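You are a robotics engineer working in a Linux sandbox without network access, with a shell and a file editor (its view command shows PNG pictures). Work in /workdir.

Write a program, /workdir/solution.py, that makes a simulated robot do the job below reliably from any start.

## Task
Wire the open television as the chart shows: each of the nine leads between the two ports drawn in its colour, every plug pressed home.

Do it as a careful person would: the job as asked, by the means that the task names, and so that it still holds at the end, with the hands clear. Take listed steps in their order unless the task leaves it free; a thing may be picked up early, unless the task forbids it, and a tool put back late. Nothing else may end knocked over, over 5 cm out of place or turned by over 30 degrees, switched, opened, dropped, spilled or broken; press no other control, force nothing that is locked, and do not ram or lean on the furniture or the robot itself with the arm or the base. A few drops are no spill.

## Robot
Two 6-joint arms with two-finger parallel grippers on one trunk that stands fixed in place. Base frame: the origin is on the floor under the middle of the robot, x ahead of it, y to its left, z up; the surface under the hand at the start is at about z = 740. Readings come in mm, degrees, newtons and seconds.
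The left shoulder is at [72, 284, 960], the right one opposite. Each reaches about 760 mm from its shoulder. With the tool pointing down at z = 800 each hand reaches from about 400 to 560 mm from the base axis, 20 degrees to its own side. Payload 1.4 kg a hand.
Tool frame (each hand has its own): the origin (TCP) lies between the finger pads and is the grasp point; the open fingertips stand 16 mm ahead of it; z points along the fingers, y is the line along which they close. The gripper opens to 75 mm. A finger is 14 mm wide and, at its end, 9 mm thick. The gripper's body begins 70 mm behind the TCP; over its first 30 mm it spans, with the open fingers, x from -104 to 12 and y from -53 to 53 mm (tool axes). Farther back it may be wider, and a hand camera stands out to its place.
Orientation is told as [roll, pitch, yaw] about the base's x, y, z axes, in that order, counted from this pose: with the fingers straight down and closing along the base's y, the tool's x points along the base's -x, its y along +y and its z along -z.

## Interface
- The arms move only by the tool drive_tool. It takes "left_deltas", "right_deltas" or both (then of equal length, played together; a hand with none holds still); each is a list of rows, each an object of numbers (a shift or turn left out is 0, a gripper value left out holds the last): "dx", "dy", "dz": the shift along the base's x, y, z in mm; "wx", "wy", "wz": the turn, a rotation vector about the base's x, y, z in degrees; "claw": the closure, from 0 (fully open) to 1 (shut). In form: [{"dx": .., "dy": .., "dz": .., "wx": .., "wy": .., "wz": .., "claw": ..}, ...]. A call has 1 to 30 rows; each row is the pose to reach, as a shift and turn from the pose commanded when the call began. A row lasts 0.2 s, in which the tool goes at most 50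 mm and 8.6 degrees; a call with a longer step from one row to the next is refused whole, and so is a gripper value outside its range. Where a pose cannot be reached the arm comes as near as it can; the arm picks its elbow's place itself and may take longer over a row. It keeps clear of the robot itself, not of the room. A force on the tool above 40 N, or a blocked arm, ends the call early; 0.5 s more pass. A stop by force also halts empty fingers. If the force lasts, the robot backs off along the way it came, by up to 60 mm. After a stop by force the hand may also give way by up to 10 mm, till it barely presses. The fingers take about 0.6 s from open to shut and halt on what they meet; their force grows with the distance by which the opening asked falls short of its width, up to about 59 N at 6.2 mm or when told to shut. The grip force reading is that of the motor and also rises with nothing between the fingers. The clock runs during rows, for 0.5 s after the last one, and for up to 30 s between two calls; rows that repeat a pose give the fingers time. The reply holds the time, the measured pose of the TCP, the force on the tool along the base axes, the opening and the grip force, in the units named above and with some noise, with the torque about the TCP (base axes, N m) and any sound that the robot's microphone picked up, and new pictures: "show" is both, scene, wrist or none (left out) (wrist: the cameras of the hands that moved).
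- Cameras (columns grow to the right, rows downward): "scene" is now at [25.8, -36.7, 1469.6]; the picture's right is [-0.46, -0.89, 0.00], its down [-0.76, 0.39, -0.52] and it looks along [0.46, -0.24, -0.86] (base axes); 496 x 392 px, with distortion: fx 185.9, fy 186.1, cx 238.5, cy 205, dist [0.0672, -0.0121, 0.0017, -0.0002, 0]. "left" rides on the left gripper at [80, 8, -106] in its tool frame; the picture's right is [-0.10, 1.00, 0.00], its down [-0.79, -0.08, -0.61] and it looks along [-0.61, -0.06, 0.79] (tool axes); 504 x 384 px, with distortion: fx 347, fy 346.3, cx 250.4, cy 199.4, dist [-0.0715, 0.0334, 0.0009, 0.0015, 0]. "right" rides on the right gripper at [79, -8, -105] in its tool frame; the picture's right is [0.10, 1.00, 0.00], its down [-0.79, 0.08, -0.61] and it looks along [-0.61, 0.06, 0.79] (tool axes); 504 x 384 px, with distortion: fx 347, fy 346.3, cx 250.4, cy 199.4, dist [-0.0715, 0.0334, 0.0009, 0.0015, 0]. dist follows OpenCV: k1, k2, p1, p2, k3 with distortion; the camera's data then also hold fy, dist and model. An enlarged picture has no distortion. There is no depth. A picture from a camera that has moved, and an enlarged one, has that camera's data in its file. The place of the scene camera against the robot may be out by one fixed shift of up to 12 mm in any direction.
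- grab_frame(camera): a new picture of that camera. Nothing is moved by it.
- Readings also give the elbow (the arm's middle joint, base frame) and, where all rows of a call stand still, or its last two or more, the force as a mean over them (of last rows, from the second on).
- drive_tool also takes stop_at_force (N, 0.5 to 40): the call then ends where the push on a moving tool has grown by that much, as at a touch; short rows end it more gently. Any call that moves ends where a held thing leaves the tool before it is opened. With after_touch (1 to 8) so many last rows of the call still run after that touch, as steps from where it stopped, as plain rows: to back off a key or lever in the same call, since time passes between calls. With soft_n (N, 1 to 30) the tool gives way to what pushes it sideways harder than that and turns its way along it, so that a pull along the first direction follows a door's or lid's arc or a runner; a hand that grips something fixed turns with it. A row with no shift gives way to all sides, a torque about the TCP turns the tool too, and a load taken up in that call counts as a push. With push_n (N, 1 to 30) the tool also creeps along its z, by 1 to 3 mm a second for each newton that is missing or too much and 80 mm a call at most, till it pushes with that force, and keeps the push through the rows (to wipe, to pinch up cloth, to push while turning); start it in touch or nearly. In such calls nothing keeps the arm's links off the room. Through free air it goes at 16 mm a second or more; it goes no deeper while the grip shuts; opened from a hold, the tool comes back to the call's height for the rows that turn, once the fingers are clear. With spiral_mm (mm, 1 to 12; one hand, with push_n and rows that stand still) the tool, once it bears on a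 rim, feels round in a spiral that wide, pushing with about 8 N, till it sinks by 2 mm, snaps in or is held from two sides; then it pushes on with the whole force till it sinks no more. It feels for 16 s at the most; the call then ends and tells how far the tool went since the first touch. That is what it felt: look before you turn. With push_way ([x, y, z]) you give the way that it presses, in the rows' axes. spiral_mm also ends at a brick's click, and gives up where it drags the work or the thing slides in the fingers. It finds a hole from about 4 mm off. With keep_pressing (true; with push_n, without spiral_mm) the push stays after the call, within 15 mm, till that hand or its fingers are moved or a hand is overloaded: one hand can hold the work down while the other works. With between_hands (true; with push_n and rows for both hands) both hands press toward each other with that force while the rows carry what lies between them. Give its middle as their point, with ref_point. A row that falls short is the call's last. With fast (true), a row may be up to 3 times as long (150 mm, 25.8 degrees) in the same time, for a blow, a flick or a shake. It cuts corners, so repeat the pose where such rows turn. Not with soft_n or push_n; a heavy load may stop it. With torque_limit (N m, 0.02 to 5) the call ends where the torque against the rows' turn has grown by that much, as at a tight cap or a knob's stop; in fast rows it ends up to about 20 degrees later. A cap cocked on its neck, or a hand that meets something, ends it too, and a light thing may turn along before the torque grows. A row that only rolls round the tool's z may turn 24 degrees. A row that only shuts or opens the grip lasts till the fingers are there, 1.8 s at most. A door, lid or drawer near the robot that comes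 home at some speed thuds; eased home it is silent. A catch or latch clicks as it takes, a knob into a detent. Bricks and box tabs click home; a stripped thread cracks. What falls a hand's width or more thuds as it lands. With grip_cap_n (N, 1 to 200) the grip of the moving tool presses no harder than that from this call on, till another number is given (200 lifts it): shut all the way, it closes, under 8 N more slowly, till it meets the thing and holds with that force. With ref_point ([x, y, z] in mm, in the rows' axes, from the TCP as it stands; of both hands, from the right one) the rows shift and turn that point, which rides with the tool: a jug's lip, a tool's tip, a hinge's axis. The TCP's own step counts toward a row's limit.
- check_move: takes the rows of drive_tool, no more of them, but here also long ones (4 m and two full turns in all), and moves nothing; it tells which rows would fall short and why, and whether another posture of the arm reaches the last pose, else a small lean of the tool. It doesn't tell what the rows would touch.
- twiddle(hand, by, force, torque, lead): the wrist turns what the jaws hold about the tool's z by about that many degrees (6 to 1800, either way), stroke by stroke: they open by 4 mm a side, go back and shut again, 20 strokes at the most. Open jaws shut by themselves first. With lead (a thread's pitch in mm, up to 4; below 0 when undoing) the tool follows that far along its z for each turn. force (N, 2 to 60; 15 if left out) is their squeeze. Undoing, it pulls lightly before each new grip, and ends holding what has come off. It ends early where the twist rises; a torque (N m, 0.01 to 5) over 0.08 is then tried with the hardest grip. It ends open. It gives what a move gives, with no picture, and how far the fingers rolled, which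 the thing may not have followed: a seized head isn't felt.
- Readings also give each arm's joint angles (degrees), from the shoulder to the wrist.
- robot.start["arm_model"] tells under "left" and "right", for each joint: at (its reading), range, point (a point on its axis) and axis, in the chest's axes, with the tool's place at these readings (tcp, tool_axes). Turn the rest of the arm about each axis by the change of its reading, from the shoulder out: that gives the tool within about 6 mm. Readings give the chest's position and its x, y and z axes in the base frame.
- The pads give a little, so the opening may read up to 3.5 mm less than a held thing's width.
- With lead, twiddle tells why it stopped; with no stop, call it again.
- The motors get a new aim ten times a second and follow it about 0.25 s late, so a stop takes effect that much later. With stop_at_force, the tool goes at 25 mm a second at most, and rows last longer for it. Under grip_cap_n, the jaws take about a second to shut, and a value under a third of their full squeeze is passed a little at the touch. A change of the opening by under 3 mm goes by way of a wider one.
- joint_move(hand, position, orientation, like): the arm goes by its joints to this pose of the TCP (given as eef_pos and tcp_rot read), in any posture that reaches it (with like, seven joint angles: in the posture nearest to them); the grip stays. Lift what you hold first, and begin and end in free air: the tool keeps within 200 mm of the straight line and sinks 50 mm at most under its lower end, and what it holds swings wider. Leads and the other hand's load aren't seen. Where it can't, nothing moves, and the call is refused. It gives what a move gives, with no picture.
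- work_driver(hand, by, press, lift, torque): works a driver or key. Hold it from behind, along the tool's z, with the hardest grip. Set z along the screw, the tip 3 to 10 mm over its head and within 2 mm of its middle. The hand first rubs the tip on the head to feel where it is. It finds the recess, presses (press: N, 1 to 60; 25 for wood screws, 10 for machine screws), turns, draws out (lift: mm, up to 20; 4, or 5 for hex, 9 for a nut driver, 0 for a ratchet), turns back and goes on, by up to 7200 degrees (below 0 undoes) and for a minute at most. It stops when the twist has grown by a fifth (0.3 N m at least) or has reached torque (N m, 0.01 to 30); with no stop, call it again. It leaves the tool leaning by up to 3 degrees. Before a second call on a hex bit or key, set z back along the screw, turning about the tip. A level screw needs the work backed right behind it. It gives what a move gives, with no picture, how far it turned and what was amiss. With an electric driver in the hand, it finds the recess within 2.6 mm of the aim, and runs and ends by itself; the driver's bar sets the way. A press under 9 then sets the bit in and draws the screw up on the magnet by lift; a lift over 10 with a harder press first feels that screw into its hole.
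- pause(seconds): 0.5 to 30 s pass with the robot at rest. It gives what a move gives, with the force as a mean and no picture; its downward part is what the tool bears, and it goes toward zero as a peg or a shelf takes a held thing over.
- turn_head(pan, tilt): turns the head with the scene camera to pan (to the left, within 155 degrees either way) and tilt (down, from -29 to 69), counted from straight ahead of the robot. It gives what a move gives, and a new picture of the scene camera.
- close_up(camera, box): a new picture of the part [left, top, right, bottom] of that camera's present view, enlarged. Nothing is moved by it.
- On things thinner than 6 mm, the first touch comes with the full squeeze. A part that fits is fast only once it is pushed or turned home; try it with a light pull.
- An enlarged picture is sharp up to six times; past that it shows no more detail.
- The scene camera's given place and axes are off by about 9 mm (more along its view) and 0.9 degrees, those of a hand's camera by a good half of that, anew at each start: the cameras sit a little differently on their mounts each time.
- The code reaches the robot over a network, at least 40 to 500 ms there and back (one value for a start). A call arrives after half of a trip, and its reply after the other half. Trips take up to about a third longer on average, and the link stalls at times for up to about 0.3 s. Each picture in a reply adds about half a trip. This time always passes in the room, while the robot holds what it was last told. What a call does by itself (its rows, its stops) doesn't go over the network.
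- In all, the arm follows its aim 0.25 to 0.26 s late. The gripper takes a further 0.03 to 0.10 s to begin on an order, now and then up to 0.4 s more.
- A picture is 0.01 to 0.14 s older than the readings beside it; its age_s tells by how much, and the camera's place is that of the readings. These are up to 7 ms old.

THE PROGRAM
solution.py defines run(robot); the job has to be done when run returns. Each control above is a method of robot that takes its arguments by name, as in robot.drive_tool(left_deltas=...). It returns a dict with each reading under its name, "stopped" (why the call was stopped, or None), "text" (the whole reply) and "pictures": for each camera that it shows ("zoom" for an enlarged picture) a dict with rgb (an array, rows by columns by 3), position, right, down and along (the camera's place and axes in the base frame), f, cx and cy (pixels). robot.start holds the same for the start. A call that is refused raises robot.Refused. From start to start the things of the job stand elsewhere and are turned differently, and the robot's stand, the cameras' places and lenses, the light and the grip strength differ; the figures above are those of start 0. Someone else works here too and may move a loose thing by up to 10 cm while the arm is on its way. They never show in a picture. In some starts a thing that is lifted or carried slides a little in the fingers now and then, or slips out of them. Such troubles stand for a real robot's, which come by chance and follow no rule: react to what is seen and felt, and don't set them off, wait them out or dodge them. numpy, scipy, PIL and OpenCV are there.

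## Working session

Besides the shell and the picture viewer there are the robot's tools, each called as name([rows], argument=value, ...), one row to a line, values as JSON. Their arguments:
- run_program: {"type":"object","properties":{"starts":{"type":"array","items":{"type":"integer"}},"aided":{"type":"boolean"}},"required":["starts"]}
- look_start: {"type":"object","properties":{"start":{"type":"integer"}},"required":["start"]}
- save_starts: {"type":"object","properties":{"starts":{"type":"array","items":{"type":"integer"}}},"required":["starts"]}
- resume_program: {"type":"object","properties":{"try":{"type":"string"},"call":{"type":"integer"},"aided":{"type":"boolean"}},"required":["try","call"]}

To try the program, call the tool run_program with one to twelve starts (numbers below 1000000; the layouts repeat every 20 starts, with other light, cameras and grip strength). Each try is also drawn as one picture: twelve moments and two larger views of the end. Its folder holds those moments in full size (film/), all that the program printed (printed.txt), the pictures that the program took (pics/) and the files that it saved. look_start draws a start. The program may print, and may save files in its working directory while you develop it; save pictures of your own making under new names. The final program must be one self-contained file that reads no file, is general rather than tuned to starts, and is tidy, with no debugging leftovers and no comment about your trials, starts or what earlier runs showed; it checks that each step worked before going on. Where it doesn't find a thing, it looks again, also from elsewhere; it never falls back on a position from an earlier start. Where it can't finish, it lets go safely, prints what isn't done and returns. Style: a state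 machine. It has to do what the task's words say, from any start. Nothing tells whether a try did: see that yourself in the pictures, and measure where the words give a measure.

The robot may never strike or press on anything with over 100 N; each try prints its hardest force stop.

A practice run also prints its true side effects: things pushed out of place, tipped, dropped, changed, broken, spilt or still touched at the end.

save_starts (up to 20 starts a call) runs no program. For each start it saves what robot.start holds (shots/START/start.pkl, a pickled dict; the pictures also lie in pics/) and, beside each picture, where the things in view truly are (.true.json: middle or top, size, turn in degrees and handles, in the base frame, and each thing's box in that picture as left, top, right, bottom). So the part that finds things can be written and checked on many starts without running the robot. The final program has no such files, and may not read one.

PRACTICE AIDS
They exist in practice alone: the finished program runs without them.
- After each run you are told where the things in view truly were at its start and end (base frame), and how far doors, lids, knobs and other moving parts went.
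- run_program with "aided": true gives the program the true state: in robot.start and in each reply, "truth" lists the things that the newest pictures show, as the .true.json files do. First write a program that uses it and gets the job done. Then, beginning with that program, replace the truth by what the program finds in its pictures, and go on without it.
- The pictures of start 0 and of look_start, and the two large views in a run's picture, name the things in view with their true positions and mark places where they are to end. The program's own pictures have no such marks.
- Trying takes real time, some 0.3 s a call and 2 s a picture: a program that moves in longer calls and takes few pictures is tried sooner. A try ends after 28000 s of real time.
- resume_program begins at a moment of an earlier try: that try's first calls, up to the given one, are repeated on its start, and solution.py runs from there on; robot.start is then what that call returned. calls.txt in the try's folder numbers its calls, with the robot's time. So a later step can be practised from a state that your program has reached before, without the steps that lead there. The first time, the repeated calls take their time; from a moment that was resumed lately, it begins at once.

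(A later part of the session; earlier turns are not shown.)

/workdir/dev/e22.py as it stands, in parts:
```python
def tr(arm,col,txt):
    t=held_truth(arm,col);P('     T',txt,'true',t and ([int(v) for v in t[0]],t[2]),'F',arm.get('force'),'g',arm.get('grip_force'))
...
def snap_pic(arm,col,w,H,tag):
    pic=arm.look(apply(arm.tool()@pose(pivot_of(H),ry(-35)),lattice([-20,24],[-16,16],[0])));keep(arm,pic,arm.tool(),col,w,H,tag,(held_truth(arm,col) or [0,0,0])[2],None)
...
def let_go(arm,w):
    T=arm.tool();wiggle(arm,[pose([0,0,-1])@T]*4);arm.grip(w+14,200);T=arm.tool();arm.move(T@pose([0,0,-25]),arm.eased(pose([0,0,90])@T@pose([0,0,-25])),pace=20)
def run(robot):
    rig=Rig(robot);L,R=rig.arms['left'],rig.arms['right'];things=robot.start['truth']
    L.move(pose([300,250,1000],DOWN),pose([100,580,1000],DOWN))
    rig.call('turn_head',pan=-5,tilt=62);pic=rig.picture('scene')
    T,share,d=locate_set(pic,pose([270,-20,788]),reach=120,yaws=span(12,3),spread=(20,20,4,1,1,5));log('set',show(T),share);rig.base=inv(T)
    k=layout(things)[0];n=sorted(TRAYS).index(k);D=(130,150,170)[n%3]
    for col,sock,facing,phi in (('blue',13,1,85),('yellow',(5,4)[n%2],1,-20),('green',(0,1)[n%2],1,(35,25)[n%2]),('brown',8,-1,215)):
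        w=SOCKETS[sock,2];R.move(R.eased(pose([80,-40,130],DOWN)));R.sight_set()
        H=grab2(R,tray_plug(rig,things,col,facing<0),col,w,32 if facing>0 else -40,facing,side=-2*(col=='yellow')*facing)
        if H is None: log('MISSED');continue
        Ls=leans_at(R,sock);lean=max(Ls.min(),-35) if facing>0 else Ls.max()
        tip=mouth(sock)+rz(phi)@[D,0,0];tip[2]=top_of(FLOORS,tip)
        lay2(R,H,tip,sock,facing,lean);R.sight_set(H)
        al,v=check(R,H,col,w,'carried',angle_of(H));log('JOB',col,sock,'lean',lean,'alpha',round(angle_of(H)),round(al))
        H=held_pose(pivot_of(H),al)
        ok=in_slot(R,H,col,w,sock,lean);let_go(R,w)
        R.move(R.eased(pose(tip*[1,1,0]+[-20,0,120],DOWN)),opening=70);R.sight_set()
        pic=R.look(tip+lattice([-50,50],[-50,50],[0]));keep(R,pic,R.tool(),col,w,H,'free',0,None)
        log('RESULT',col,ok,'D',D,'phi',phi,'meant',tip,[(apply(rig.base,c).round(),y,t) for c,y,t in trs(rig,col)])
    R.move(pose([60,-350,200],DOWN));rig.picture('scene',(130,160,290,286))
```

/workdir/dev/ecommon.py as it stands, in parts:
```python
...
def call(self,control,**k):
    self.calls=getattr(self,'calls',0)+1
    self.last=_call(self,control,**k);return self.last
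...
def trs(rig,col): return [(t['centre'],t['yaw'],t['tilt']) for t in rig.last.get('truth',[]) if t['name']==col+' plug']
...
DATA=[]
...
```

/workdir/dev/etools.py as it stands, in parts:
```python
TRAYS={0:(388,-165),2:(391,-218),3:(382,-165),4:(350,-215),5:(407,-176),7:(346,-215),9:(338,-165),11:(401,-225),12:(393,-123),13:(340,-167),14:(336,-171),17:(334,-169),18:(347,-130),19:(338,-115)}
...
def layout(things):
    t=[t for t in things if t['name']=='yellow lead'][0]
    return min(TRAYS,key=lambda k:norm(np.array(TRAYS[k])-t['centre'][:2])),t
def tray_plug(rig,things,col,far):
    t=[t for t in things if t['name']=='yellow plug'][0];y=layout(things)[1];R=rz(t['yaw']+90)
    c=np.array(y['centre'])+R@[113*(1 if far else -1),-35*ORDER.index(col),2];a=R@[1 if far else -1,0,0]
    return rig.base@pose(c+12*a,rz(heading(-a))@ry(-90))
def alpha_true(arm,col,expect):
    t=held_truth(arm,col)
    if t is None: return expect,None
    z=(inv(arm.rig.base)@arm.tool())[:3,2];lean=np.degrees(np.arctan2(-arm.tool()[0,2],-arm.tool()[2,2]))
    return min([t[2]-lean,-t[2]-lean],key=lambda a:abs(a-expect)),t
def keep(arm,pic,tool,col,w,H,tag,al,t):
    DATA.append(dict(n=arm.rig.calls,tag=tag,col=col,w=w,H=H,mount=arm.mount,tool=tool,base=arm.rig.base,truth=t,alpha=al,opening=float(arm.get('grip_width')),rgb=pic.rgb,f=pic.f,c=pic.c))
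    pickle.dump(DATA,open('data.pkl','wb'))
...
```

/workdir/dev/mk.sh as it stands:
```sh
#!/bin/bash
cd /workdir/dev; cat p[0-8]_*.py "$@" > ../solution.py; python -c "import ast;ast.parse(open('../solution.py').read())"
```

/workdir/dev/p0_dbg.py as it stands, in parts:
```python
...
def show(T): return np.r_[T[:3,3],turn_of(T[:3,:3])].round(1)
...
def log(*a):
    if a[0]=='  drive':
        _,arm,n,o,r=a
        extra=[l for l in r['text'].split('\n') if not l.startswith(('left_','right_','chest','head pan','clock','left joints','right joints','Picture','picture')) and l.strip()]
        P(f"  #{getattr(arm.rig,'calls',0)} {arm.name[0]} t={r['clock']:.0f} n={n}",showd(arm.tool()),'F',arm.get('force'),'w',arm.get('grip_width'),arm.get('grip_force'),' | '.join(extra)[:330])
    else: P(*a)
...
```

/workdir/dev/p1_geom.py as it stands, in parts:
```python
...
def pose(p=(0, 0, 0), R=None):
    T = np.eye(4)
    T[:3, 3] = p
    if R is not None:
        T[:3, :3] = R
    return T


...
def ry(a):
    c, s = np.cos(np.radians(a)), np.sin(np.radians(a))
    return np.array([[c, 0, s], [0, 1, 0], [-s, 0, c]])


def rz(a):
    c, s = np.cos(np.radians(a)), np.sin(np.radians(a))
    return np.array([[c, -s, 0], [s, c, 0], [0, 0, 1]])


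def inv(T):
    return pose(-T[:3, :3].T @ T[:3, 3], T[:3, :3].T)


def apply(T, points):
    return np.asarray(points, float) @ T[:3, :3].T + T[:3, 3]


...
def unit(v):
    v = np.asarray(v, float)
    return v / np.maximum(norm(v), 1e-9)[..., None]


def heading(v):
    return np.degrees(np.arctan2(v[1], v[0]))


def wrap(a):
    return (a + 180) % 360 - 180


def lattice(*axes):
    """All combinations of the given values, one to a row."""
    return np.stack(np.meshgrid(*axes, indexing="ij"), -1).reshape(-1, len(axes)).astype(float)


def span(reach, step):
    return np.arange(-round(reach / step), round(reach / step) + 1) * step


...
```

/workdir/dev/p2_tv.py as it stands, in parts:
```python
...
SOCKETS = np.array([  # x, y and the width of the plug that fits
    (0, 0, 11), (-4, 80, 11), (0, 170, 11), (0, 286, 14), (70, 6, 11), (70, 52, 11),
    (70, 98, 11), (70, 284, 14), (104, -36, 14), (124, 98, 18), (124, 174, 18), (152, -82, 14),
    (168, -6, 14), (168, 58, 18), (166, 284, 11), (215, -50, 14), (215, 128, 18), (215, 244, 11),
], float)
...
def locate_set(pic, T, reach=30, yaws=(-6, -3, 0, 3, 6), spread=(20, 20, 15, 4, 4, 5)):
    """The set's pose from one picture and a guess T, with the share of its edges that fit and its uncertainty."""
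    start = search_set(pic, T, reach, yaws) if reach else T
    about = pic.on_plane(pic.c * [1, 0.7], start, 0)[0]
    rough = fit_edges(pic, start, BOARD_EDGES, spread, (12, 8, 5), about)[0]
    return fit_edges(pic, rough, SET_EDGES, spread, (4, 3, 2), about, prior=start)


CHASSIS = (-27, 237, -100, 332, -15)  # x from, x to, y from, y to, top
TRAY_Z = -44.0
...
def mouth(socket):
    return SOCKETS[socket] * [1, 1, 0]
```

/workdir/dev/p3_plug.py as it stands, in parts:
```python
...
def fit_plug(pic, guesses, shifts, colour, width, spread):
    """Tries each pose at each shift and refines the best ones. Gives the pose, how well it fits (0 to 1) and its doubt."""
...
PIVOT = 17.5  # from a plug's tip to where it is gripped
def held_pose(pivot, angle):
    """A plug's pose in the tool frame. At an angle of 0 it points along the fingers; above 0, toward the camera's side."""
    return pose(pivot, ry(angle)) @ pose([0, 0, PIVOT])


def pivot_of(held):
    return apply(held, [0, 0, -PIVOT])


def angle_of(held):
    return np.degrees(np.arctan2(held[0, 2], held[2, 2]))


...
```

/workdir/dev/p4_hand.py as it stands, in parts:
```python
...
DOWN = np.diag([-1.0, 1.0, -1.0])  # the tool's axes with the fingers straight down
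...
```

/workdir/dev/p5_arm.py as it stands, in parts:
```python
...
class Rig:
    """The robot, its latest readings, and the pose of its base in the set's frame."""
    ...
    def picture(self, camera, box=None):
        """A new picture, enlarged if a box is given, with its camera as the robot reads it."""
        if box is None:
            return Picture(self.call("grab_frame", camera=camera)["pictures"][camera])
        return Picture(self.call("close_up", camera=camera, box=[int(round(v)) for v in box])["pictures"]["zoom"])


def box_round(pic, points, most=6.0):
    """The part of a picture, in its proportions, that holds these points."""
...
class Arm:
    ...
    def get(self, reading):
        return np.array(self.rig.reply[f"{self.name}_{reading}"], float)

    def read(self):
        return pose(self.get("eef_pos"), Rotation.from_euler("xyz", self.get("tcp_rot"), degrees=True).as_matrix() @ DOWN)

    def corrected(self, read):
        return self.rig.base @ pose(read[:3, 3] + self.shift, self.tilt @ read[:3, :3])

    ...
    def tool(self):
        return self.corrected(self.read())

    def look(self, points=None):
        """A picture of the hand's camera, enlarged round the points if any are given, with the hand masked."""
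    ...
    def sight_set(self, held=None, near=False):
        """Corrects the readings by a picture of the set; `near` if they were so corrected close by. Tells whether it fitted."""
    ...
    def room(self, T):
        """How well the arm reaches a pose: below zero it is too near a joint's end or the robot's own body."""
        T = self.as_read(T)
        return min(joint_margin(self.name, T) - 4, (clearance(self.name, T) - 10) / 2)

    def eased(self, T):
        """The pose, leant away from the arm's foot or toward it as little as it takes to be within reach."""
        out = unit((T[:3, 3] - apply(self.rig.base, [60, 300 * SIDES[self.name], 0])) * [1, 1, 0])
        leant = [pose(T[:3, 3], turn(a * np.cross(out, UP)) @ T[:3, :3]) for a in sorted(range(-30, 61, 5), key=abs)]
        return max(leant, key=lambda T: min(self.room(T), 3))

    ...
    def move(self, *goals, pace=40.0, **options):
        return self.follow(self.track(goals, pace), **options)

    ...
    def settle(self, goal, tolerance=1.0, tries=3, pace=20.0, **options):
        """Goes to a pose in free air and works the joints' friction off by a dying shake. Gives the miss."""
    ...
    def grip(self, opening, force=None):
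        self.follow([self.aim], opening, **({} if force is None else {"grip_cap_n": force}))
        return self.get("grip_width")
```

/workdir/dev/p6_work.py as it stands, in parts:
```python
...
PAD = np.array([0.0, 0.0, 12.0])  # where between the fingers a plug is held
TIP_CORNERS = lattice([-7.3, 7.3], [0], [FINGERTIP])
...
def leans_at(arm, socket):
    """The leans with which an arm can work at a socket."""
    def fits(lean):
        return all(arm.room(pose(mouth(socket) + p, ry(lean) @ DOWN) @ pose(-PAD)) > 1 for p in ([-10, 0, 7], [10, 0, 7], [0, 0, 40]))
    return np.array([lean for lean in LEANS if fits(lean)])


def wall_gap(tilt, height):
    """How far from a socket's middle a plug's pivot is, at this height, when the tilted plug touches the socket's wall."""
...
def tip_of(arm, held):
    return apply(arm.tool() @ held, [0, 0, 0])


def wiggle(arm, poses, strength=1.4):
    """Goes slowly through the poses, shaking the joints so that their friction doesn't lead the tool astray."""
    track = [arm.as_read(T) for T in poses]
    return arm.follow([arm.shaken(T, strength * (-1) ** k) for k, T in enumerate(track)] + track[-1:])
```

View /workdir/dev/a.png

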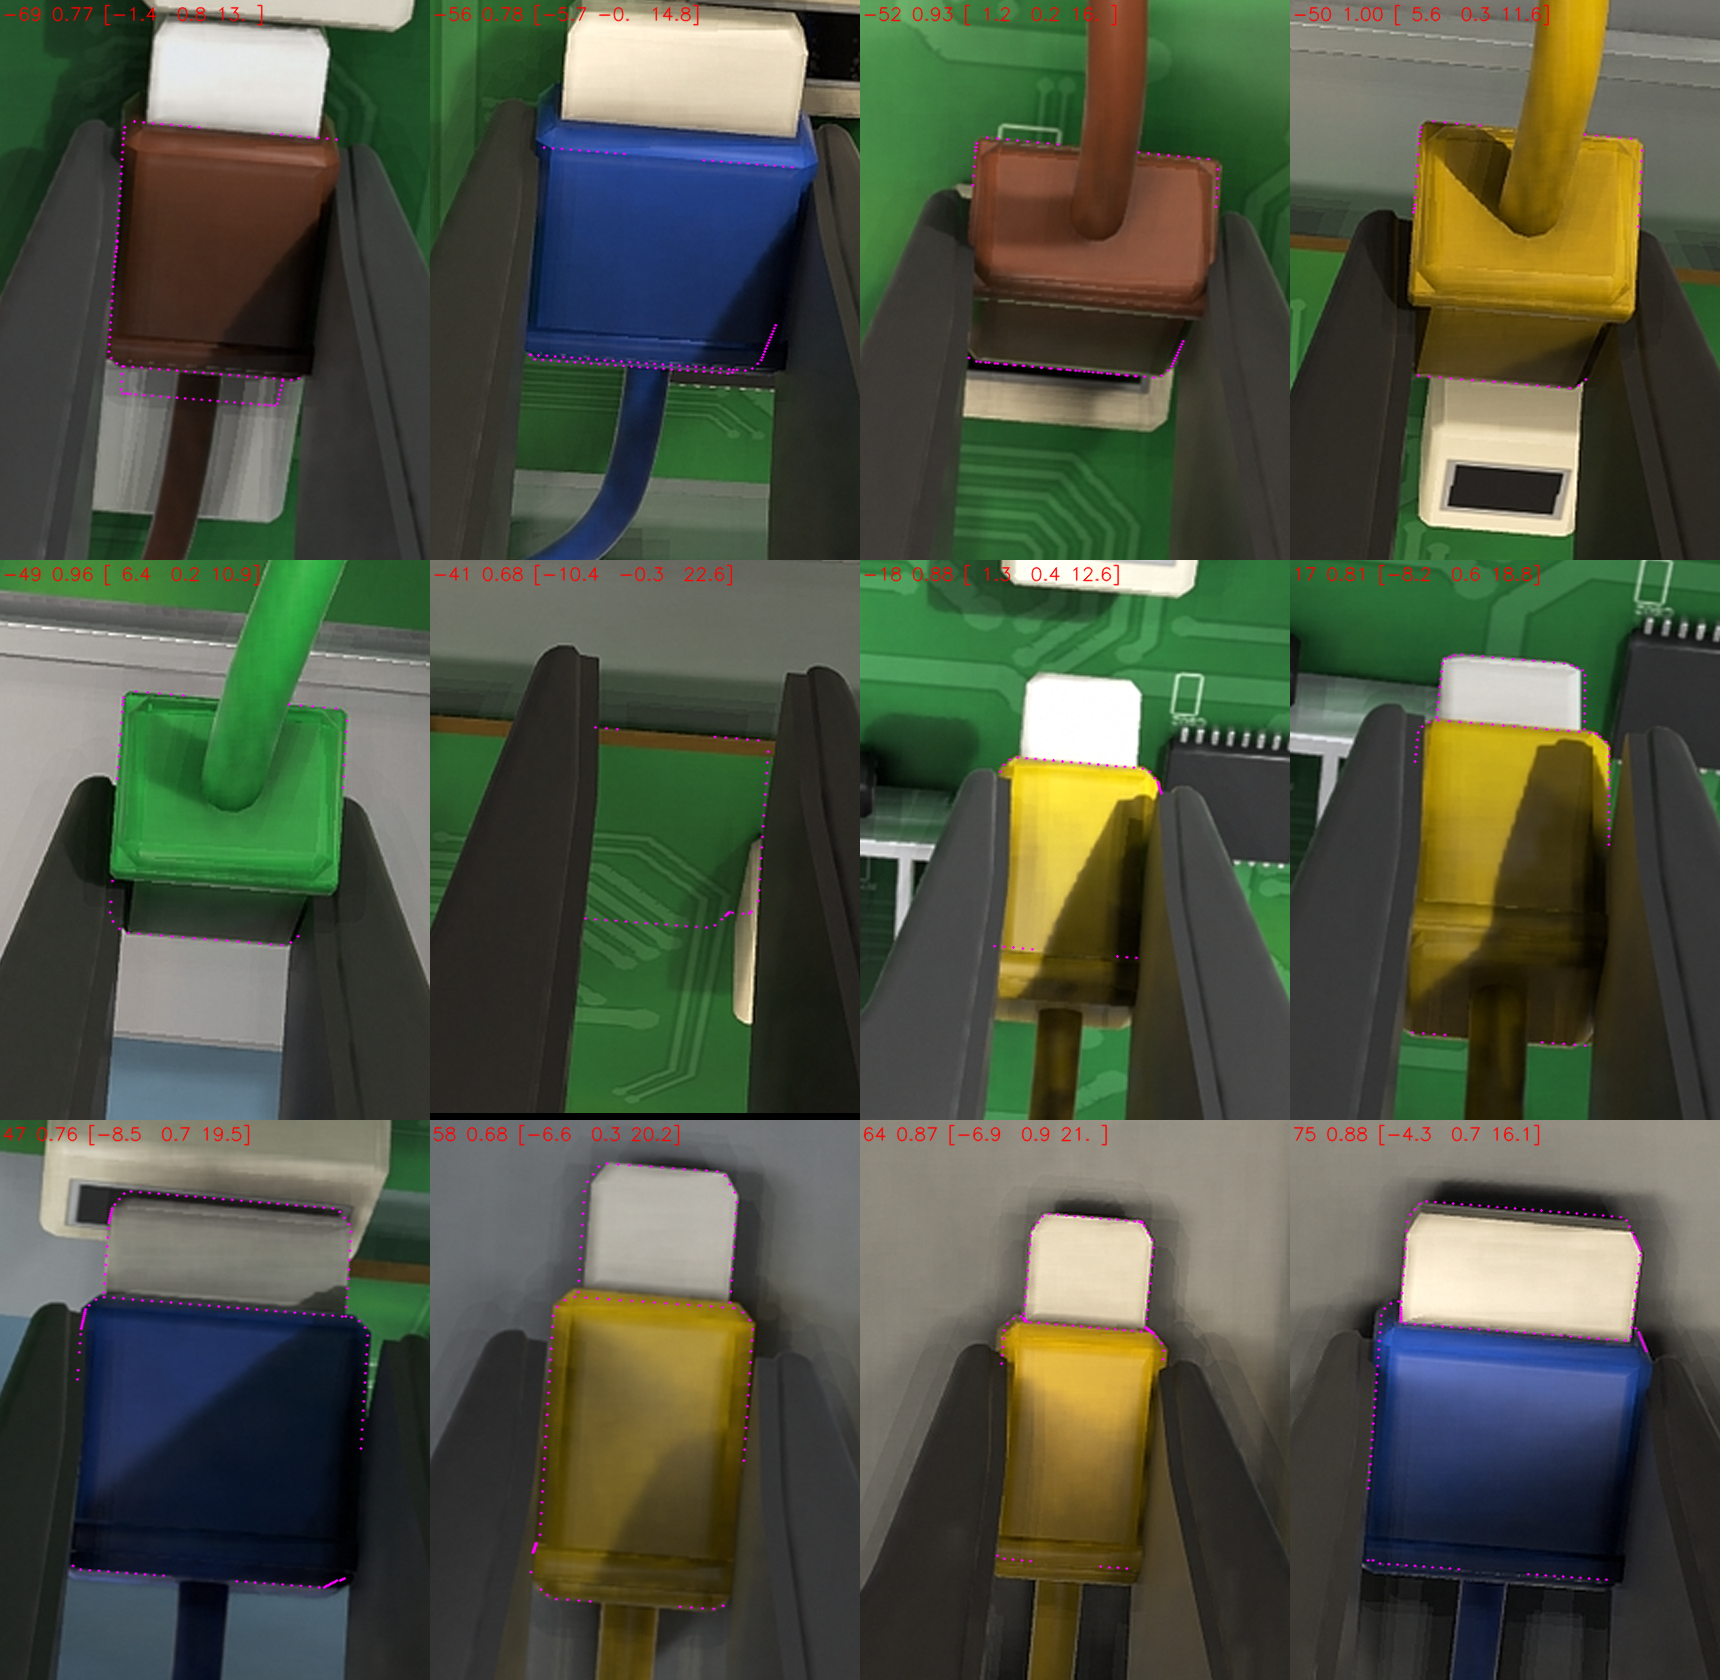

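```bash
cd /workdir/dev; sed -i 's/CHASSIS = (-27, 237, -100, 332, -15)/CHASSIS = (-27, 237, -100, 332, -18)/' p2_tv.py; cat > e25.py <<'E'
def lean_of(T): return np.degrees(np.arctan2(-T[0,2],-T[2,2]))
def pad_for(lean): return np.array([np.clip(-lean/13,-3.5,3.5),0,12.5])
def grasp_pose(plug, lean, facing, floor):
    R = rz(heading(-facing * plug[:3, 2])) @ ry(lean) @ DOWN
    T = pose(apply(plug, [0, 0, -PIVOT]) - R @ pad_for(lean), R)
    return pose([0, 0, max(floor - apply(T, TIP_CORNERS)[:, 2].min(), 0)]) @ T
def grab3(arm,P,col,w,lean,facing):
    G=lambda P:grasp_pose(P,lean,facing,P[2,3]-4.5)
    arm.move(arm.eased(pose([0,0,120])@G(P)),pose([0,0,50])@G(P),opening=60)
    for h,reach in ((50,30),(18,6)):
        pic=arm.look(apply(P,lattice([0],[-reach-12,reach+12],[-24-reach,reach])))
        DATA.append(dict(n=arm.rig.calls,tag='lying',col=col,w=w,P=P,T=pic.T,rgb=pic.rgb,f=pic.f,c=pic.c,mask=pic.mask))
        Gs=[pose(P[:3,3],rz(a)@P[:3,:3]) for a in (-6,0,6)]
        P,sh,d=fit_plug(pic,Gs,lattice(span(reach,1.5),span(reach,1.5),[-8,0,8] if h>20 else [0]),col,w,(10,10,10,3,3,3))
        P=pose(P[:3,3],rz(heading(-P[:3,2]))@ry(-90));DATA[-1]['fit']=P
        log('plug',P[:3,3],heading(P[:3,2]),round(sh,2))
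        arm.settle(pose([0,0,18 if h>20 else 10])@G(P),2,2,opening=w+9)
    wiggle(arm,[pose([0,0,z])@G(P) for z in (7,4,2,0,-2,-4,-5,-5)],1.0)
    borne=arm.read()[2,3]-arm.aim[2,3];log('borne',borne,arm.get('force'))
    wiggle(arm,[pose([0,0,max(borne-1,0)-5])@G(P)]*4,1.0)
    for k in range(4):
        light=float(arm.grip(0,1.5))
        if arm.get('grip_force')<9 or k==3: break
        arm.grip(w+8)
    log('GRIP',k,light,arm.get('grip_force'))
    if light<5: return None
    T=arm.tool();H=inv(T)@P;log('H by sight',pivot_of(H),angle_of(H))
    return held_pose(pad_for(lean),angle_of(H))
def views(arm,H,col,w,sock,lean,tag):
    S=mouth(sock);box=None
    for k,off in enumerate(([0,0,42],[-8,14,36],[6,-10,30])):
        G=pose(S+off+[0,0,0],ry(lean)@DOWN)@pose(-PAD);arm.move(G)
        if k==0: arm.sight_set(H)
        arm.camera.T=arm.tool()@arm.mount
        if box is None: box=box_round(arm.camera,apply(arm.tool()@pose(PAD,ry(-35)),lattice([-19,23],[-15,15],[0])))
        pic=arm.rig.picture(arm.name,box)
        if k==0:
            al,t=alpha_true(arm,col,angle_of(H));keep(arm,pic,arm.tool(),col,w,H,tag,al,t);DATA[-1]['more']=[];DATA[-1]['grip']=float(arm.get('grip_force'))
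        else: DATA[-1]['more'].append(pic.rgb)
    log('   VIEW',arm.rig.calls,tag,'alpha %.0f'%al,t)
    return al
def arc_height(tilt): return -10+max(17.5*np.cos(np.radians(tilt))+1.47*np.sin(np.radians(tilt)),16.15*np.cos(np.radians(tilt))+2.32*np.sin(np.radians(tilt)))
def wall(arm,H,col,sock,lean,end):
    S=mouth(sock);pivot=pivot_of(H);side=np.sign(angle_of(H)+lean);tilt=abs(angle_of(H)+lean)
    gap=lambda t:wall_gap(t,arc_height(t))
    at=lambda x,z:pose(S+[side*x,0,z],ry(lean)@DOWN)@pose(-pivot)
    x=gap(tilt)+4
    arm.move(at(x,arc_height(tilt)+22));arm.settle(at(x,arc_height(tilt)+14),3,1);arm.sight_set(H,near=True)
    arm.settle(at(x,arc_height(tilt)+12),1.5,1)
    z=arc_height(tilt);wiggle(arm,[at(x,z+d) for d in (9,6,3,1,0)]+[at(x-d,z) for d in (2,4,6,8)]);x-=8
    ts=np.arange(tilt,-10,-1.0);gs=np.array([gap(t) for t in ts])
    for step in range(14):
        arm.sight_set(H,near=True);p=apply(arm.tool(),pivot)-S;now=ts[np.argmin(abs(gs-side*p[0]))]
        tr(arm,col,f'wall p {p} lead {side*p[0]-x:.1f} {z-p[2]:.1f} thought {now:.0f}')
        if side*p[0]<gap(end)+0.7 or side*p[0]-x>34: break
        z2=arc_height(max(now-10,end));d=np.clip(side*p[0]-gap(end),2,4)
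        wiggle(arm,[at(x-d*k/4,z+(z2-z)*k/4) for k in range(1,5)]);x-=d;z=z2
    T=arm.tool();al,t=alpha_true(arm,col,side*now-lean_of(T));true=side*(al+lean_of(T))
    fix=np.array([side*wall_gap(max(true,0),p[2])-p[0],0,0]);H=held_pose(pivot+T[:3,:3].T@fix*[1,0,1],al)
    log('WALL',col,'from',round(side*tilt),'to',round(side*true),'lean',lean,'pivot',pivot,'->',pivot_of(H),'grip',arm.get('grip_force'))
    wiggle(arm,[at(x+(side*p[0]+4-x)*k/5,z) for k in range(1,6)]);arm.move(at(side*p[0]+5,z+20),pace=8)
    return H
def enter(arm,H,col,w,sock,lean):
    S=mouth(sock);tilt=angle_of(H)+lean;pivot=pivot_of(H)
    at=lambda tip:pose(S+tip,ry(lean)@DOWN)@pose(-H[:3,3])
    off=np.zeros(3)
    for tries,off in enumerate(([0,0,0],[1.5,.6,0],[-1.5,-.6,0],[3,0,0])):
        off=np.array(off,float)
        arm.move(at(off+[0,0,10]));arm.settle(at(off+[0,0,7]),2,1);arm.sight_set(H,near=True)
        arm.settle(at(off+[0,0,4]),0.8,2);arm.sight_set(H,near=True)
        e=(tip_of(arm,H)-S-off)*[1,1,0];off=off-e*0.8;top=apply(arm.corrected(arm.aim),H[:3,3])-S
        tr(arm,col,f'hover {tip_of(arm,H)-S} tilt {tilt:.0f}')
        top[:2]-=e[:2]*.8
        t=wiggle(arm,[at(top-[0,0,z]) for z in np.arange(1,12)])
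        arm.sight_set(H,near=True);tip=tip_of(arm,H)-S;tr(arm,col,f'down {tip}');snap_pic(arm,col,w,H,'down')
        push=-np.sign(tilt)*(17.5*abs(np.sin(np.radians(tilt)))+10)*(abs(tilt)>6)
        if push and tip[2]<-0.5:
            t+=wiggle(arm,[at(top+[push*k/8,0,-11]) for k in range(1,9)]);tr(arm,col,f'push {tip_of(arm,H)-S}')
            top[0]-=17.5*np.sin(np.radians(tilt))
            t+=wiggle(arm,[at(top+[0,0,-11])]*4);arm.sight_set(H,near=True);tip=tip_of(arm,H)-S;tr(arm,col,f'pushed {tip}')
        if tip[2]<-2.5 or 'snap' in t: break
        arm.move(at(top+[0,0,4]),pace=4);arm.sight_set(H,near=True)
        al,_=alpha_true(arm,col,angle_of(H));H=held_pose(pivot,al);tilt=al+lean
    else: return False
    if 'snap' not in t:
        arm.grip(0,200)
        for k in range(3):
            t=wiggle(arm,[at(top+[0,0,-11-7*k-7*j/5]) for j in range(1,6)],2)
            tr(arm,col,f'press {k} {tip_of(arm,H)-S} snap {"snap" in t}')
            if 'snap' in t: break
    log('ENTER',col,'tries',tries,'tilt',round(tilt),'snap' in t)
    return 'snap' in t
def lay3(arm,H,sock,facing,phi,last):
    S=mouth(sock);u=rz(phi)@[facing,0,0];lean=-facing*10
    def at(p,yaw,lean=lean): return pose(p,rz(yaw)@ry(lean)@DOWN)@pose(-pivot_of(H))
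    T=arm.tool();back=unit(-(T@H)[:3,2]*[1,1,0]);p=apply(T,pivot_of(H));y0=wrap(heading(facing*back))
    goals=[pose([0,0,25])@T,at(p+back*30+[0,0,110],y0),at((p+back*80)*[1,1,0]+[0,0,200],y0),at(S+110*u+[0,0,200],phi)]
    goals=[arm.eased(G) for G in goals];log('lay room',[round(arm.room(G)) for G in goals]);arm.move(*goals,pace=25)
    goals=[at(S+[0,0,h]+u*r,phi) for r,h in ((110,160),(75,120),(35,80))]+[at(S+[0,0,42],0,last)]
    goals=[arm.eased(G) for G in goals];log('lay room',[round(arm.room(G)) for G in goals]);arm.move(*goals,pace=15)
def run(robot):
    rig=Rig(robot);L,R=rig.arms['left'],rig.arms['right'];things=robot.start['truth']
    L.move(pose([300,250,1000],DOWN),pose([100,580,1000],DOWN));R.move(pose([100,-600,1000],DOWN))
    rig.call('turn_head',pan=-5,tilt=62);pic=rig.picture('scene')
    T,share,d=locate_set(pic,pose([270,-20,788]),reach=120,yaws=span(12,3),spread=(20,20,4,1,1,5));log('set',show(T),share);rig.base=inv(T)
    box=box_round(pic,apply(T,lattice([-90,400],[-180,400],[-20])))
    def scene(tag):
        p=rig.picture('scene',box);DATA.append(dict(n=rig.calls,tag='scene',note=tag,rgb=p.rgb,f=p.f,c=p.c,T=rig.base@p.T,base=rig.base,truth=rig.last.get('truth')));pickle.dump(DATA,open('data.pkl','wb'))
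    scene('empty')
    n=sorted(TRAYS).index(layout(things)[0])
    jobs=[('blue',13,-1),('white',9,(-1,1)[n%2]),('green',(4,0)[n//2%2],1),('yellow',5,1),('brown',(8,12)[n%2],(1,-1)[n%2])]
    for col,sock,facing in jobs:
        w=SOCKETS[sock,2];R.move(R.eased(pose([100,-150,180],DOWN)),R.eased(pose([80,-70,140],DOWN)));R.sight_set()
        H=grab3(R,tray_plug(rig,things,col,facing<0),col,w,18 if facing>0 else -45,facing)
        if H is None: log('MISSED');continue
        Ls=leans_at(R,sock);Ls=Ls[(Ls>=(-35 if SOCKETS[sock,0]>30 else -12))&(Ls<=15)]
        if not len(Ls): log('NO LEAN');R.grip(w+9);R.move(pose([0,0,80])@R.tool());continue
        first=Ls.min() if facing>0 else Ls.max()
        lay3(R,H,sock,facing,0,first);R.sight_set(H)
        log('JOB',col,sock,'leans',Ls.min(),Ls.max())
        if R.get('grip_width')<5: log('DROPPED');continue
        H=held_pose(pivot_of(H),views(R,H,col,w,sock,first,'carried'))
        for k in range(4):
            al=angle_of(H);best=np.clip(-al,Ls.min(),Ls.max())
            if abs(al+best)<(8,20)[n%3==0] : break
            side=np.sign(al+best);lean=np.clip(side*45-al,Ls.min(),Ls.max());t0=abs(al+lean)
            H=wall(R,H,col,sock,lean,max(t0-(18,45)[k>0 or n%2],14))
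            if R.get('grip_width')<5: break
            H=held_pose(pivot_of(H),views(R,H,col,w,sock,lean,'turned'))
        if R.get('grip_width')<5: log('DROPPED');continue
        ok=enter(R,H,col,w,sock,np.clip(-angle_of(H),Ls.min(),Ls.max()));let_go(R,w)
        tip=mouth(sock)+[facing*195,0,-20]
        R.move(R.eased(pose(tip*[1,1,0]+[-25 if facing>0 else 15,0,110],DOWN)),opening=70);R.sight_set()
        pic=R.look(tip+lattice([-50,50],[-50,50],[0]));keep(R,pic,R.tool(),col,w,H,'free',0,None);DATA[-1]['plugs']=trs(rig,col)
        R.move(R.eased(pose([60,-250,200],DOWN)),pose(apply(rig.base,[100,-600,1000]),DOWN));scene(col)
        log('RESULT',col,ok,[(apply(rig.base,c).round(),y,t) for c,y,t in trs(rig,col)])
E
python - <<'E'
s=open('e22.py').read();open('e22lib.py','w').write(s[:s.index('def run(')])
E
./mk.sh ecommon.py etools.py e22lib.py e25.py
```

```text
(no output)
```

run_program(starts=[0,2,3,4,5,7,9,11], aided=true)

```text
start 0: the program ran to its end; ended at 708 s after 531 calls; force stops 0; side effects: none; picture: runs/035_start0/film.png
truly, at the start (base frame, mm): yellow lead middle [388.0, -165.0, 746.0]; yellow plug middle [275.0, -165.0, 748.0], turned -90.0 degrees; yellow plug middle [501.0, -165.0, 748.0], turned -90.0 degrees; blue lead middle [388.0, -200.0, 746.0]; blue plug middle [275.0, -200.0, 748.0], turned -90.0 degrees; blue plug middle [501.0, -200.0, 748.0], turned -90.0 degrees; brown lead middle [388.0, -235.0, 746.0]; brown plug middle [275.0, -235.0, 748.0], turned -90.0 degrees; brown plug middle [501.0, -235.0, 748.0], turned -90.0 degrees; green lead middle [388.0, -270.0, 746.0]; green plug middle [275.0, -270.0, 748.0], turned -90.0 degrees; green plug middle [501.0, -270.0, 748.0], turned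 -90.0 degrees; white lead middle [388.0, -305.0, 746.0]; white plug middle [275.0, -305.0, 748.0], turned -90.0 degrees; white plug middle [501.0, -305.0, 748.0], turned -90.0 degrees; pink lead middle [388.0, -340.0, 746.0]
truly, at the end (base frame, mm): yellow lead middle [444.0, 33.0, 783.0]; yellow plug middle [336.0, 38.0, 794.0], turned -91.0 degrees; yellow plug middle [550.0, 30.0, 746.0], turned -92.0 degrees; blue lead middle [401.0, 31.0, 781.0]; blue plug middle [291.0, 45.0, 775.0], turned -94.0 degrees; blue plug middle [503.0, 9.0, 761.0], turned -103.0 degrees; brown lead middle [477.0, -55.0, 779.0]; brown plug middle [370.0, -54.0, 794.0], turned -89.0 degrees; brown plug middle [585.0, -60.0, 746.0], turned -93.0 degrees; green lead middle [431.0, -17.0, 785.0]; green plug middle [322.0, -14.0, 794.0], turned -88.0 degrees; green plug middle [537.0, -20.0, 747.0], turned -91.0 degrees; white lead middle [261.0, 77.0, 779.0]; white plug middle [174.0, 74.0, 715.0], turned -87.0 degrees; white plug middle [366.0, 82.0, 794.0], turned -91.0 degrees; pink lead middle [388.0, -340.0, 746.0]

start 2: the program ran to its end; ended at 779 s after 578 calls; force stops 1, the hardest at 41 N; side effects: none; picture: runs/035_start2/film.png
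truly, at the start (base frame, mm): yellow lead middle [391.0, -218.0, 746.0]; yellow plug middle [278.0, -211.0, 748.0], turned -94.0 degrees; yellow plug middle [504.0, -226.0, 748.0], turned -94.0 degrees; blue lead middle [389.0, -253.0, 746.0]; blue plug middle [276.0, -246.0, 748.0], turned -94.0 degrees; blue plug middle [501.0, -261.0, 748.0], turned -94.0 degrees; brown lead middle [386.0, -288.0, 746.0]; brown plug middle [274.0, -280.0, 748.0], turned -94.0 degrees; brown plug middle [499.0, -296.0, 748.0], turned -94.0 degrees; green lead middle [384.0, -323.0, 746.0]; green plug middle [271.0, -315.0, 748.0], turned -94.0 degrees; green plug middle [497.0, -331.0, 748.0], turned -94.0 degrees; white lead middle [382.0, -358.0, 746.0]; white plug middle [269.0, -350.0, 748.0], turned -94.0 degrees; white plug middle [494.0, -366.0, 748.0], turned -94.0 degrees; pink lead middle [379.0, -393.0, 746.0]
truly, at the end (base frame, mm): yellow lead middle [468.0, 47.0, 794.0]; yellow plug middle [366.0, 36.0, 794.0], turned -84.0 degrees; yellow plug middle [568.0, 61.0, 749.0], turned -82.0 degrees; blue lead middle [339.0, 24.0, 781.0]; blue plug middle [233.0, 16.0, 748.0], turned -88.0 degrees; blue plug middle [443.0, 43.0, 785.0], turned -75.0 degrees; brown lead middle [368.0, -25.0, 793.0]; brown plug middle [262.0, -38.0, 762.0], turned -83.0 degrees; brown plug middle [475.0, -12.0, 794.0], turned -86.0 degrees; green lead middle [481.0, -8.0, 782.0]; green plug middle [374.0, -10.0, 794.0], turned -85.0 degrees; green plug middle [587.0, -15.0, 747.0], turned -98.0 degrees; white lead middle [529.0, 95.0, 779.0]; white plug middle [431.0, 90.0, 797.0], turned -81.0 degrees; white plug middle [636.0, 98.0, 745.0], turned -90.0 degrees; pink lead middle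 [379.0, -392.0, 746.0]

start 3: the program ran to its end; ended at 704 s after 544 calls; force stops 2, the hardest at 41 N; side effects: none; picture: runs/035_start3/film.png
truly, at the start (base frame, mm): yellow lead middle [382.0, -165.0, 746.0]; yellow plug middle [269.0, -174.0, 748.0], turned -86.0 degrees; yellow plug middle [494.0, -157.0, 748.0], turned -86.0 degrees; blue lead middle [384.0, -200.0, 746.0]; blue plug middle [272.0, -209.0, 748.0], turned -86.0 degrees; blue plug middle [497.0, -191.0, 748.0], turned -86.0 degrees; brown lead middle [387.0, -235.0, 746.0]; brown plug middle [274.0, -244.0, 748.0], turned -86.0 degrees; brown plug middle [500.0, -226.0, 748.0], turned -86.0 degrees; green lead middle [390.0, -270.0, 746.0]; green plug middle [277.0, -278.0, 748.0], turned -86.0 degrees; green plug middle [502.0, -261.0, 748.0], turned -86.0 degrees; white lead middle [392.0, -305.0, 746.0]; white plug middle [280.0, -313.0, 748.0], turned -86.0 degrees; white plug middle [505.0, -296.0, 748.0], turned -86.0 degrees; pink lead middle [395.0, -340.0, 746.0]
truly, at the end (base frame, mm): yellow lead middle [450.0, 73.0, 785.0]; yellow plug middle [345.0, 84.0, 795.0], turned -88.0 degrees; yellow plug middle [554.0, 61.0, 747.0], turned -96.0 degrees; blue lead middle [334.0, 67.0, 781.0]; blue plug middle [223.0, 70.0, 765.0], turned -91.0 degrees; blue plug middle [445.0, 66.0, 782.0], turned -90.0 degrees; brown lead middle [472.0, -11.0, 788.0]; brown plug middle [369.0, -4.0, 796.0], turned -88.0 degrees; brown plug middle [576.0, -22.0, 747.0], turned -97.0 degrees; green lead middle [339.0, 35.0, 830.0]; green plug middle [250.0, 36.0, 789.0], turned -89.0 degrees; green plug middle [409.0, 34.0, 789.0], turned -92.0 degrees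; white lead middle [396.0, -293.0, 746.0]; white plug middle [285.0, -313.0, 748.0], turned -83.0 degrees; white plug middle [507.0, -273.0, 748.0], turned -82.0 degrees; pink lead middle [395.0, -339.0, 746.0]

start 4: the program ran to its end; ended at 258 s after 194 calls; force stops 0; side effects: none; picture: runs/035_start4/film.png
truly, at the start (base frame, mm): yellow lead middle [350.0, -215.0, 746.0]; yellow plug middle [237.0, -212.0, 748.0], turned -92.0 degrees; blue lead middle [349.0, -250.0, 746.0]; blue plug middle [236.0, -247.0, 748.0], turned -92.0 degrees; blue plug middle [462.0, -253.0, 748.0], turned -92.0 degrees; brown lead middle [348.0, -285.0, 746.0]; brown plug middle [235.0, -282.0, 748.0], turned -92.0 degrees; brown plug middle [461.0, -288.0, 748.0], turned -92.0 degrees; green lead middle [347.0, -320.0, 746.0]; green plug middle [234.0, -317.0, 748.0], turned -92.0 degrees; green plug middle [460.0, -323.0, 748.0], turned -92.0 degrees; white lead middle [346.0, -355.0, 746.0]; white plug middle [233.0, -352.0, 748.0], turned -92.0 degrees; white plug middle [459.0, -358.0, 748.0], turned -92.0 degrees; pink lead middle [345.0, -390.0, 746.0]; pink plug middle [232.0, -387.0, 748.0], turned -92.0 degrees
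truly, at the end (base frame, mm): yellow lead middle [350.0, -215.0, 746.0]; yellow plug middle [237.0, -212.0, 748.0], turned -92.0 degrees; yellow plug middle [463.0, -218.0, 748.0], turned -92.0 degrees; blue lead middle [337.0, 35.0, 781.0]; blue plug middle [226.0, 26.0, 763.0], turned -87.0 degrees; blue plug middle [448.0, 45.0, 792.0], turned -86.0 degrees; brown lead middle [348.0, -285.0, 746.0]; brown plug middle [235.0, -282.0, 748.0], turned -92.0 degrees; brown plug middle [461.0, -288.0, 748.0], turned -92.0 degrees; green lead middle [347.0, -320.0, 746.0]; green plug middle [234.0, -317.0, 748.0], turned -92.0 degrees; green plug middle [460.0, -323.0, 748.0], turned -92.0 degrees; white lead middle [346.0, -355.0, 746.0]; white plug middle [233.0, -352.0, 748.0], turned -92.0 degrees; white plug middle [459.0, -358.0, 748.0], turned -92.0 degrees; pink lead middle [345.0, -390.0, 746.0]

start 5: the program crashed; ended at 293 s after 188 calls; force stops 0; side effects: none; picture: runs/035_start5/film.png
truly, at the start (base frame, mm): yellow lead middle [407.0, -176.0, 746.0]; yellow plug middle [294.0, -169.0, 748.0], turned -93.0 degrees; yellow plug middle [520.0, -182.0, 748.0], turned -93.0 degrees; blue lead middle [405.0, -211.0, 746.0]; blue plug middle [292.0, -204.0, 748.0], turned -93.0 degrees; blue plug middle [518.0, -217.0, 748.0], turned -93.0 degrees; brown lead middle [403.0, -246.0, 746.0]; brown plug middle [290.0, -239.0, 748.0], turned -93.0 degrees; brown plug middle [516.0, -252.0, 748.0], turned -93.0 degrees; green lead middle [401.0, -281.0, 746.0]; green plug middle [288.0, -274.0, 748.0], turned -93.0 degrees; green plug middle [514.0, -287.0, 748.0], turned -93.0 degrees; white lead middle [399.0, -316.0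, 746.0]; white plug middle [286.0, -309.0, 748.0], turned -93.0 degrees; white plug middle [512.0, -322.0, 748.0], turned -93.0 degrees; pink lead middle [397.0, -350.0, 746.0]
truly, at the end (base frame, mm): yellow lead middle [407.0, -176.0, 746.0]; yellow plug middle [294.0, -169.0, 748.0], turned -93.0 degrees; yellow plug middle [520.0, -182.0, 748.0], turned -93.0 degrees; blue lead middle [326.0, 58.0, 783.0]; blue plug middle [222.0, 48.0, 748.0], turned -86.0 degrees; blue plug middle [433.0, 72.0, 785.0], turned -83.0 degrees; brown lead middle [403.0, -246.0, 746.0]; brown plug middle [290.0, -239.0, 748.0], turned -93.0 degrees; brown plug middle [516.0, -252.0, 748.0], turned -93.0 degrees; green lead middle [401.0, -281.0, 746.0]; green plug middle [288.0, -274.0, 748.0], turned -93.0 degrees; green plug middle [514.0, -287.0, 748.0], turned -93.0 degrees; white lead middle [399.0, -315.0, 746.0]; white plug middle [286.0, -309.0, 748.0], turned -93.0 degrees; white plug middle [512.0, -322.0, 748.0], turned -93.0 degrees; pink lead middle [397.0, -350.0, 746.0]
Traceback (most recent call last):
  File "solution.py", line 1196, in run
    H=grab3(R,tray_plug(rig,things,col,facing<0),col,w,18 if facing>0 else -45,facing)
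  File "solution.py", line 1096, in grab3
    P,sh,d=fit_plug(pic,Gs,lattice(span(reach,1.5),span(reach,1.5),[-8,0,8] if h>20 else [0]),col,w,(10,10,10,3,3,3))
           ~~~~~~~~^^^^^^^^^^^^^^^^^^^^^^^^^^^^^^^^^^^^^^^^^^^^^^^^^^^^^^^^^^^^^^^^^^^^^^^^^^^^^^^^^^^^^^^^^^^^^^^^^^
  File "solution.py", line 439, in fit_plug
    T, share, doubt = fit_edges(pic, T, edges, spread, [max(round(reach * scale), 2)] * 2, (0, 0, -12), start, 0.04)
                      ~~~~~~~~~^^^^^^^^^^^^^^^^^^^^^^^^^^^^^^^^^^^^^^^^^^^^^^^^^^^^^^^^^^^^^^^^^^^^^^^^^^^^^^^^^^^^^
  File "solution.py", line 240, in fit_edges
    uv, normal = edge_pixels(pic, T, edges)
                 ~~~~~~~~~~~^^^^^^^^^^^^^^^
  File "solution.py", line 192, in edge_pixels
    P = apply(T, edges[:, :3])
                 ~~~~~^^^^^^^
IndexError: too many indices for array: array is 1-dimensional, but 2 were indexed

start 7: the program ran to its end; ended at 749 s after 620 calls; force stops 0; side effects: none; picture: runs/035_start7/film.png
truly, at the start (base frame, mm): yellow lead middle [346.0, -215.0, 746.0]; yellow plug middle [233.0, -213.0, 748.0], turned -91.0 degrees; yellow plug middle [459.0, -218.0, 748.0], turned -91.0 degrees; blue lead middle [345.0, -250.0, 746.0]; blue plug middle [232.0, -248.0, 748.0], turned -91.0 degrees; blue plug middle [458.0, -253.0, 748.0], turned -91.0 degrees; brown lead middle [344.0, -285.0, 746.0]; brown plug middle [231.0, -283.0, 748.0], turned -91.0 degrees; brown plug middle [457.0, -288.0, 748.0], turned -91.0 degrees; green lead middle [343.0, -320.0, 746.0]; green plug middle [231.0, -318.0, 748.0], turned -91.0 degrees; green plug middle [456.0, -323.0, 748.0], turned -91.0 degrees; white lead middle [343.0, -355.0, 746.0]; white plug middle [230.0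, -353.0, 748.0], turned -91.0 degrees; white plug middle [456.0, -358.0, 748.0], turned -91.0 degrees; pink lead middle [342.0, -390.0, 746.0]
truly, at the end (base frame, mm): yellow lead middle [421.0, 18.0, 786.0]; yellow plug middle [318.0, 6.0, 795.0], turned -74.0 degrees; yellow plug middle [526.0, 24.0, 747.0], turned -84.0 degrees; blue lead middle [311.0, 13.0, 786.0]; blue plug middle [202.0, -6.0, 765.0], turned -80.0 degrees; blue plug middle [415.0, 30.0, 794.0], turned -85.0 degrees; brown lead middle [319.0, -54.0, 794.0]; brown plug middle [213.0, -74.0, 764.0], turned -79.0 degrees; brown plug middle [422.0, -35.0, 794.0], turned -82.0 degrees; green lead middle [428.0, -17.0, 783.0]; green plug middle [324.0, -26.0, 787.0], turned -82.0 degrees; green plug middle [534.0, -11.0, 748.0], turned -80.0 degrees; white lead middle [468.0, 69.0, 778.0]; white plug middle [367.0, 62.0, 796.0], turned -76.0 degrees; white plug middle [575.0, 69.0, 745.0], turned -90.0 degrees; pink lead middle [341.0, -388.0, 746.0]

start 9: the program ran to its end; ended at 487 s after 369 calls; force stops 0; side effects: none; picture: runs/035_start9/film.png
truly, at the start (base frame, mm): yellow lead middle [338.0, -165.0, 746.0]; yellow plug middle [225.0, -165.0, 748.0], turned -90.0 degrees; yellow plug middle [451.0, -165.0, 748.0], turned -90.0 degrees; blue lead middle [338.0, -200.0, 746.0]; blue plug middle [225.0, -200.0, 748.0], turned -90.0 degrees; blue plug middle [451.0, -200.0, 748.0], turned -90.0 degrees; brown lead middle [338.0, -235.0, 746.0]; brown plug middle [225.0, -235.0, 748.0], turned -90.0 degrees; brown plug middle [451.0, -235.0, 748.0], turned -90.0 degrees; green lead middle [338.0, -270.0, 746.0]; green plug middle [225.0, -270.0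, 748.0], turned -90.0 degrees; green plug middle [451.0, -270.0, 748.0], turned -90.0 degrees; white lead middle [338.0, -305.0, 746.0]; white plug middle [225.0, -305.0, 748.0], turned -90.0 degrees; white plug middle [451.0, -305.0, 748.0], turned -90.0 degrees; pink lead middle [338.0, -340.0, 746.0]
truly, at the end (base frame, mm): yellow lead middle [365.0, 33.0, 804.0]; yellow plug middle [272.0, 35.0, 799.0], turned -86.0 degrees; yellow plug middle [461.0, 32.0, 750.0], turned -93.0 degrees; blue lead middle [336.0, -199.0, 746.0]; blue plug middle [223.0, -199.0, 748.0], turned -90.0 degrees; blue plug middle [449.0, -198.0, 748.0], turned -89.0 degrees; brown lead middle [411.0, -53.0, 790.0]; brown plug middle [307.0, -50.0, 794.0], turned -85.0 degrees; brown plug middle [514.0, -59.0, 747.0], turned -93.0 degrees; green lead middle [295.0, -12.0, 803.0]; green plug middle [208.0, -17.0, 793.0], turned -88.0 degrees; green plug middle [404.0, -7.0, 776.0], turned -88.0 degrees; white lead middle [337.0, -304.0, 746.0]; white plug middle [224.0, -303.0, 748.0], turned -90.0 degrees; white plug middle [450.0, -304.0, 748.0], turned -89.0 degrees; pink lead middle [337.0, -338.0, 746.0]

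start 11: the program ran to its end; ended at 810 s after 523 calls; force stops 0; side effects: none; picture: runs/035_start11/film.png
truly, at the start (base frame, mm): yellow lead middle [401.0, -225.0, 746.0]; yellow plug middle [289.0, -212.0, 748.0], turned -97.0 degrees; yellow plug middle [513.0, -239.0, 748.0], turned -97.0 degrees; blue lead middle [397.0, -260.0, 746.0]; blue plug middle [284.0, -246.0, 748.0], turned -97.0 degrees; blue plug middle [509.0, -274.0, 748.0], turned -97.0 degrees; brown lead middle [392.0, -295.0, 746.0]; brown plug middle [280.0, -281.0, 748.0], turned -97.0 degrees; brown plug middle [505.0, -308.0, 748.0], turned -97.0 degrees; green lead middle [388.0, -329.0, 746.0]; green plug middle [276.0, -316.0, 748.0], turned -97.0 degrees; green plug middle [500.0, -343.0, 748.0], turned -97.0 degrees; white lead middle [384.0, -364.0, 746.0]; white plug middle [272.0, -351.0, 748.0], turned -97.0 degrees; white plug middle [496.0, -378.0, 748.0], turned -97.0 degrees; pink lead middle [380.0, -399.0, 746.0]
truly, at the end (base frame, mm): yellow lead middle [495.0, -5.0, 781.0]; yellow plug middle [388.0, 3.0, 794.0], turned -89.0 degrees; yellow plug middle [602.0, -14.0, 747.0], turned -94.0 degrees; blue lead middle [375.0, 31.0, 788.0]; blue plug middle [265.0, 44.0, 770.0], turned -96.0 degrees; blue plug middle [483.0, 17.0, 792.0], turned -99.0 degrees; brown lead middle [347.0, -57.0, 788.0]; brown plug middle [245.0, -59.0, 749.0], turned -89.0 degrees; brown plug middle [454.0, -54.0, 786.0], turned -90.0 degrees; green lead middle [392.0, -46.0, 800.0]; green plug middle [304.0, -48.0, 792.0], turned -90.0 degrees; green plug middle [501.0, -43.0, 775.0], turned -89.0 degrees; white lead middle [518.0, 51.0, 792.0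]; white plug middle [431.0, 50.0, 797.0], turned -90.0 degrees; white plug middle [620.0, 57.0, 746.0], turned -85.0 degrees; pink lead middle [380.0, -398.0, 746.0]
```

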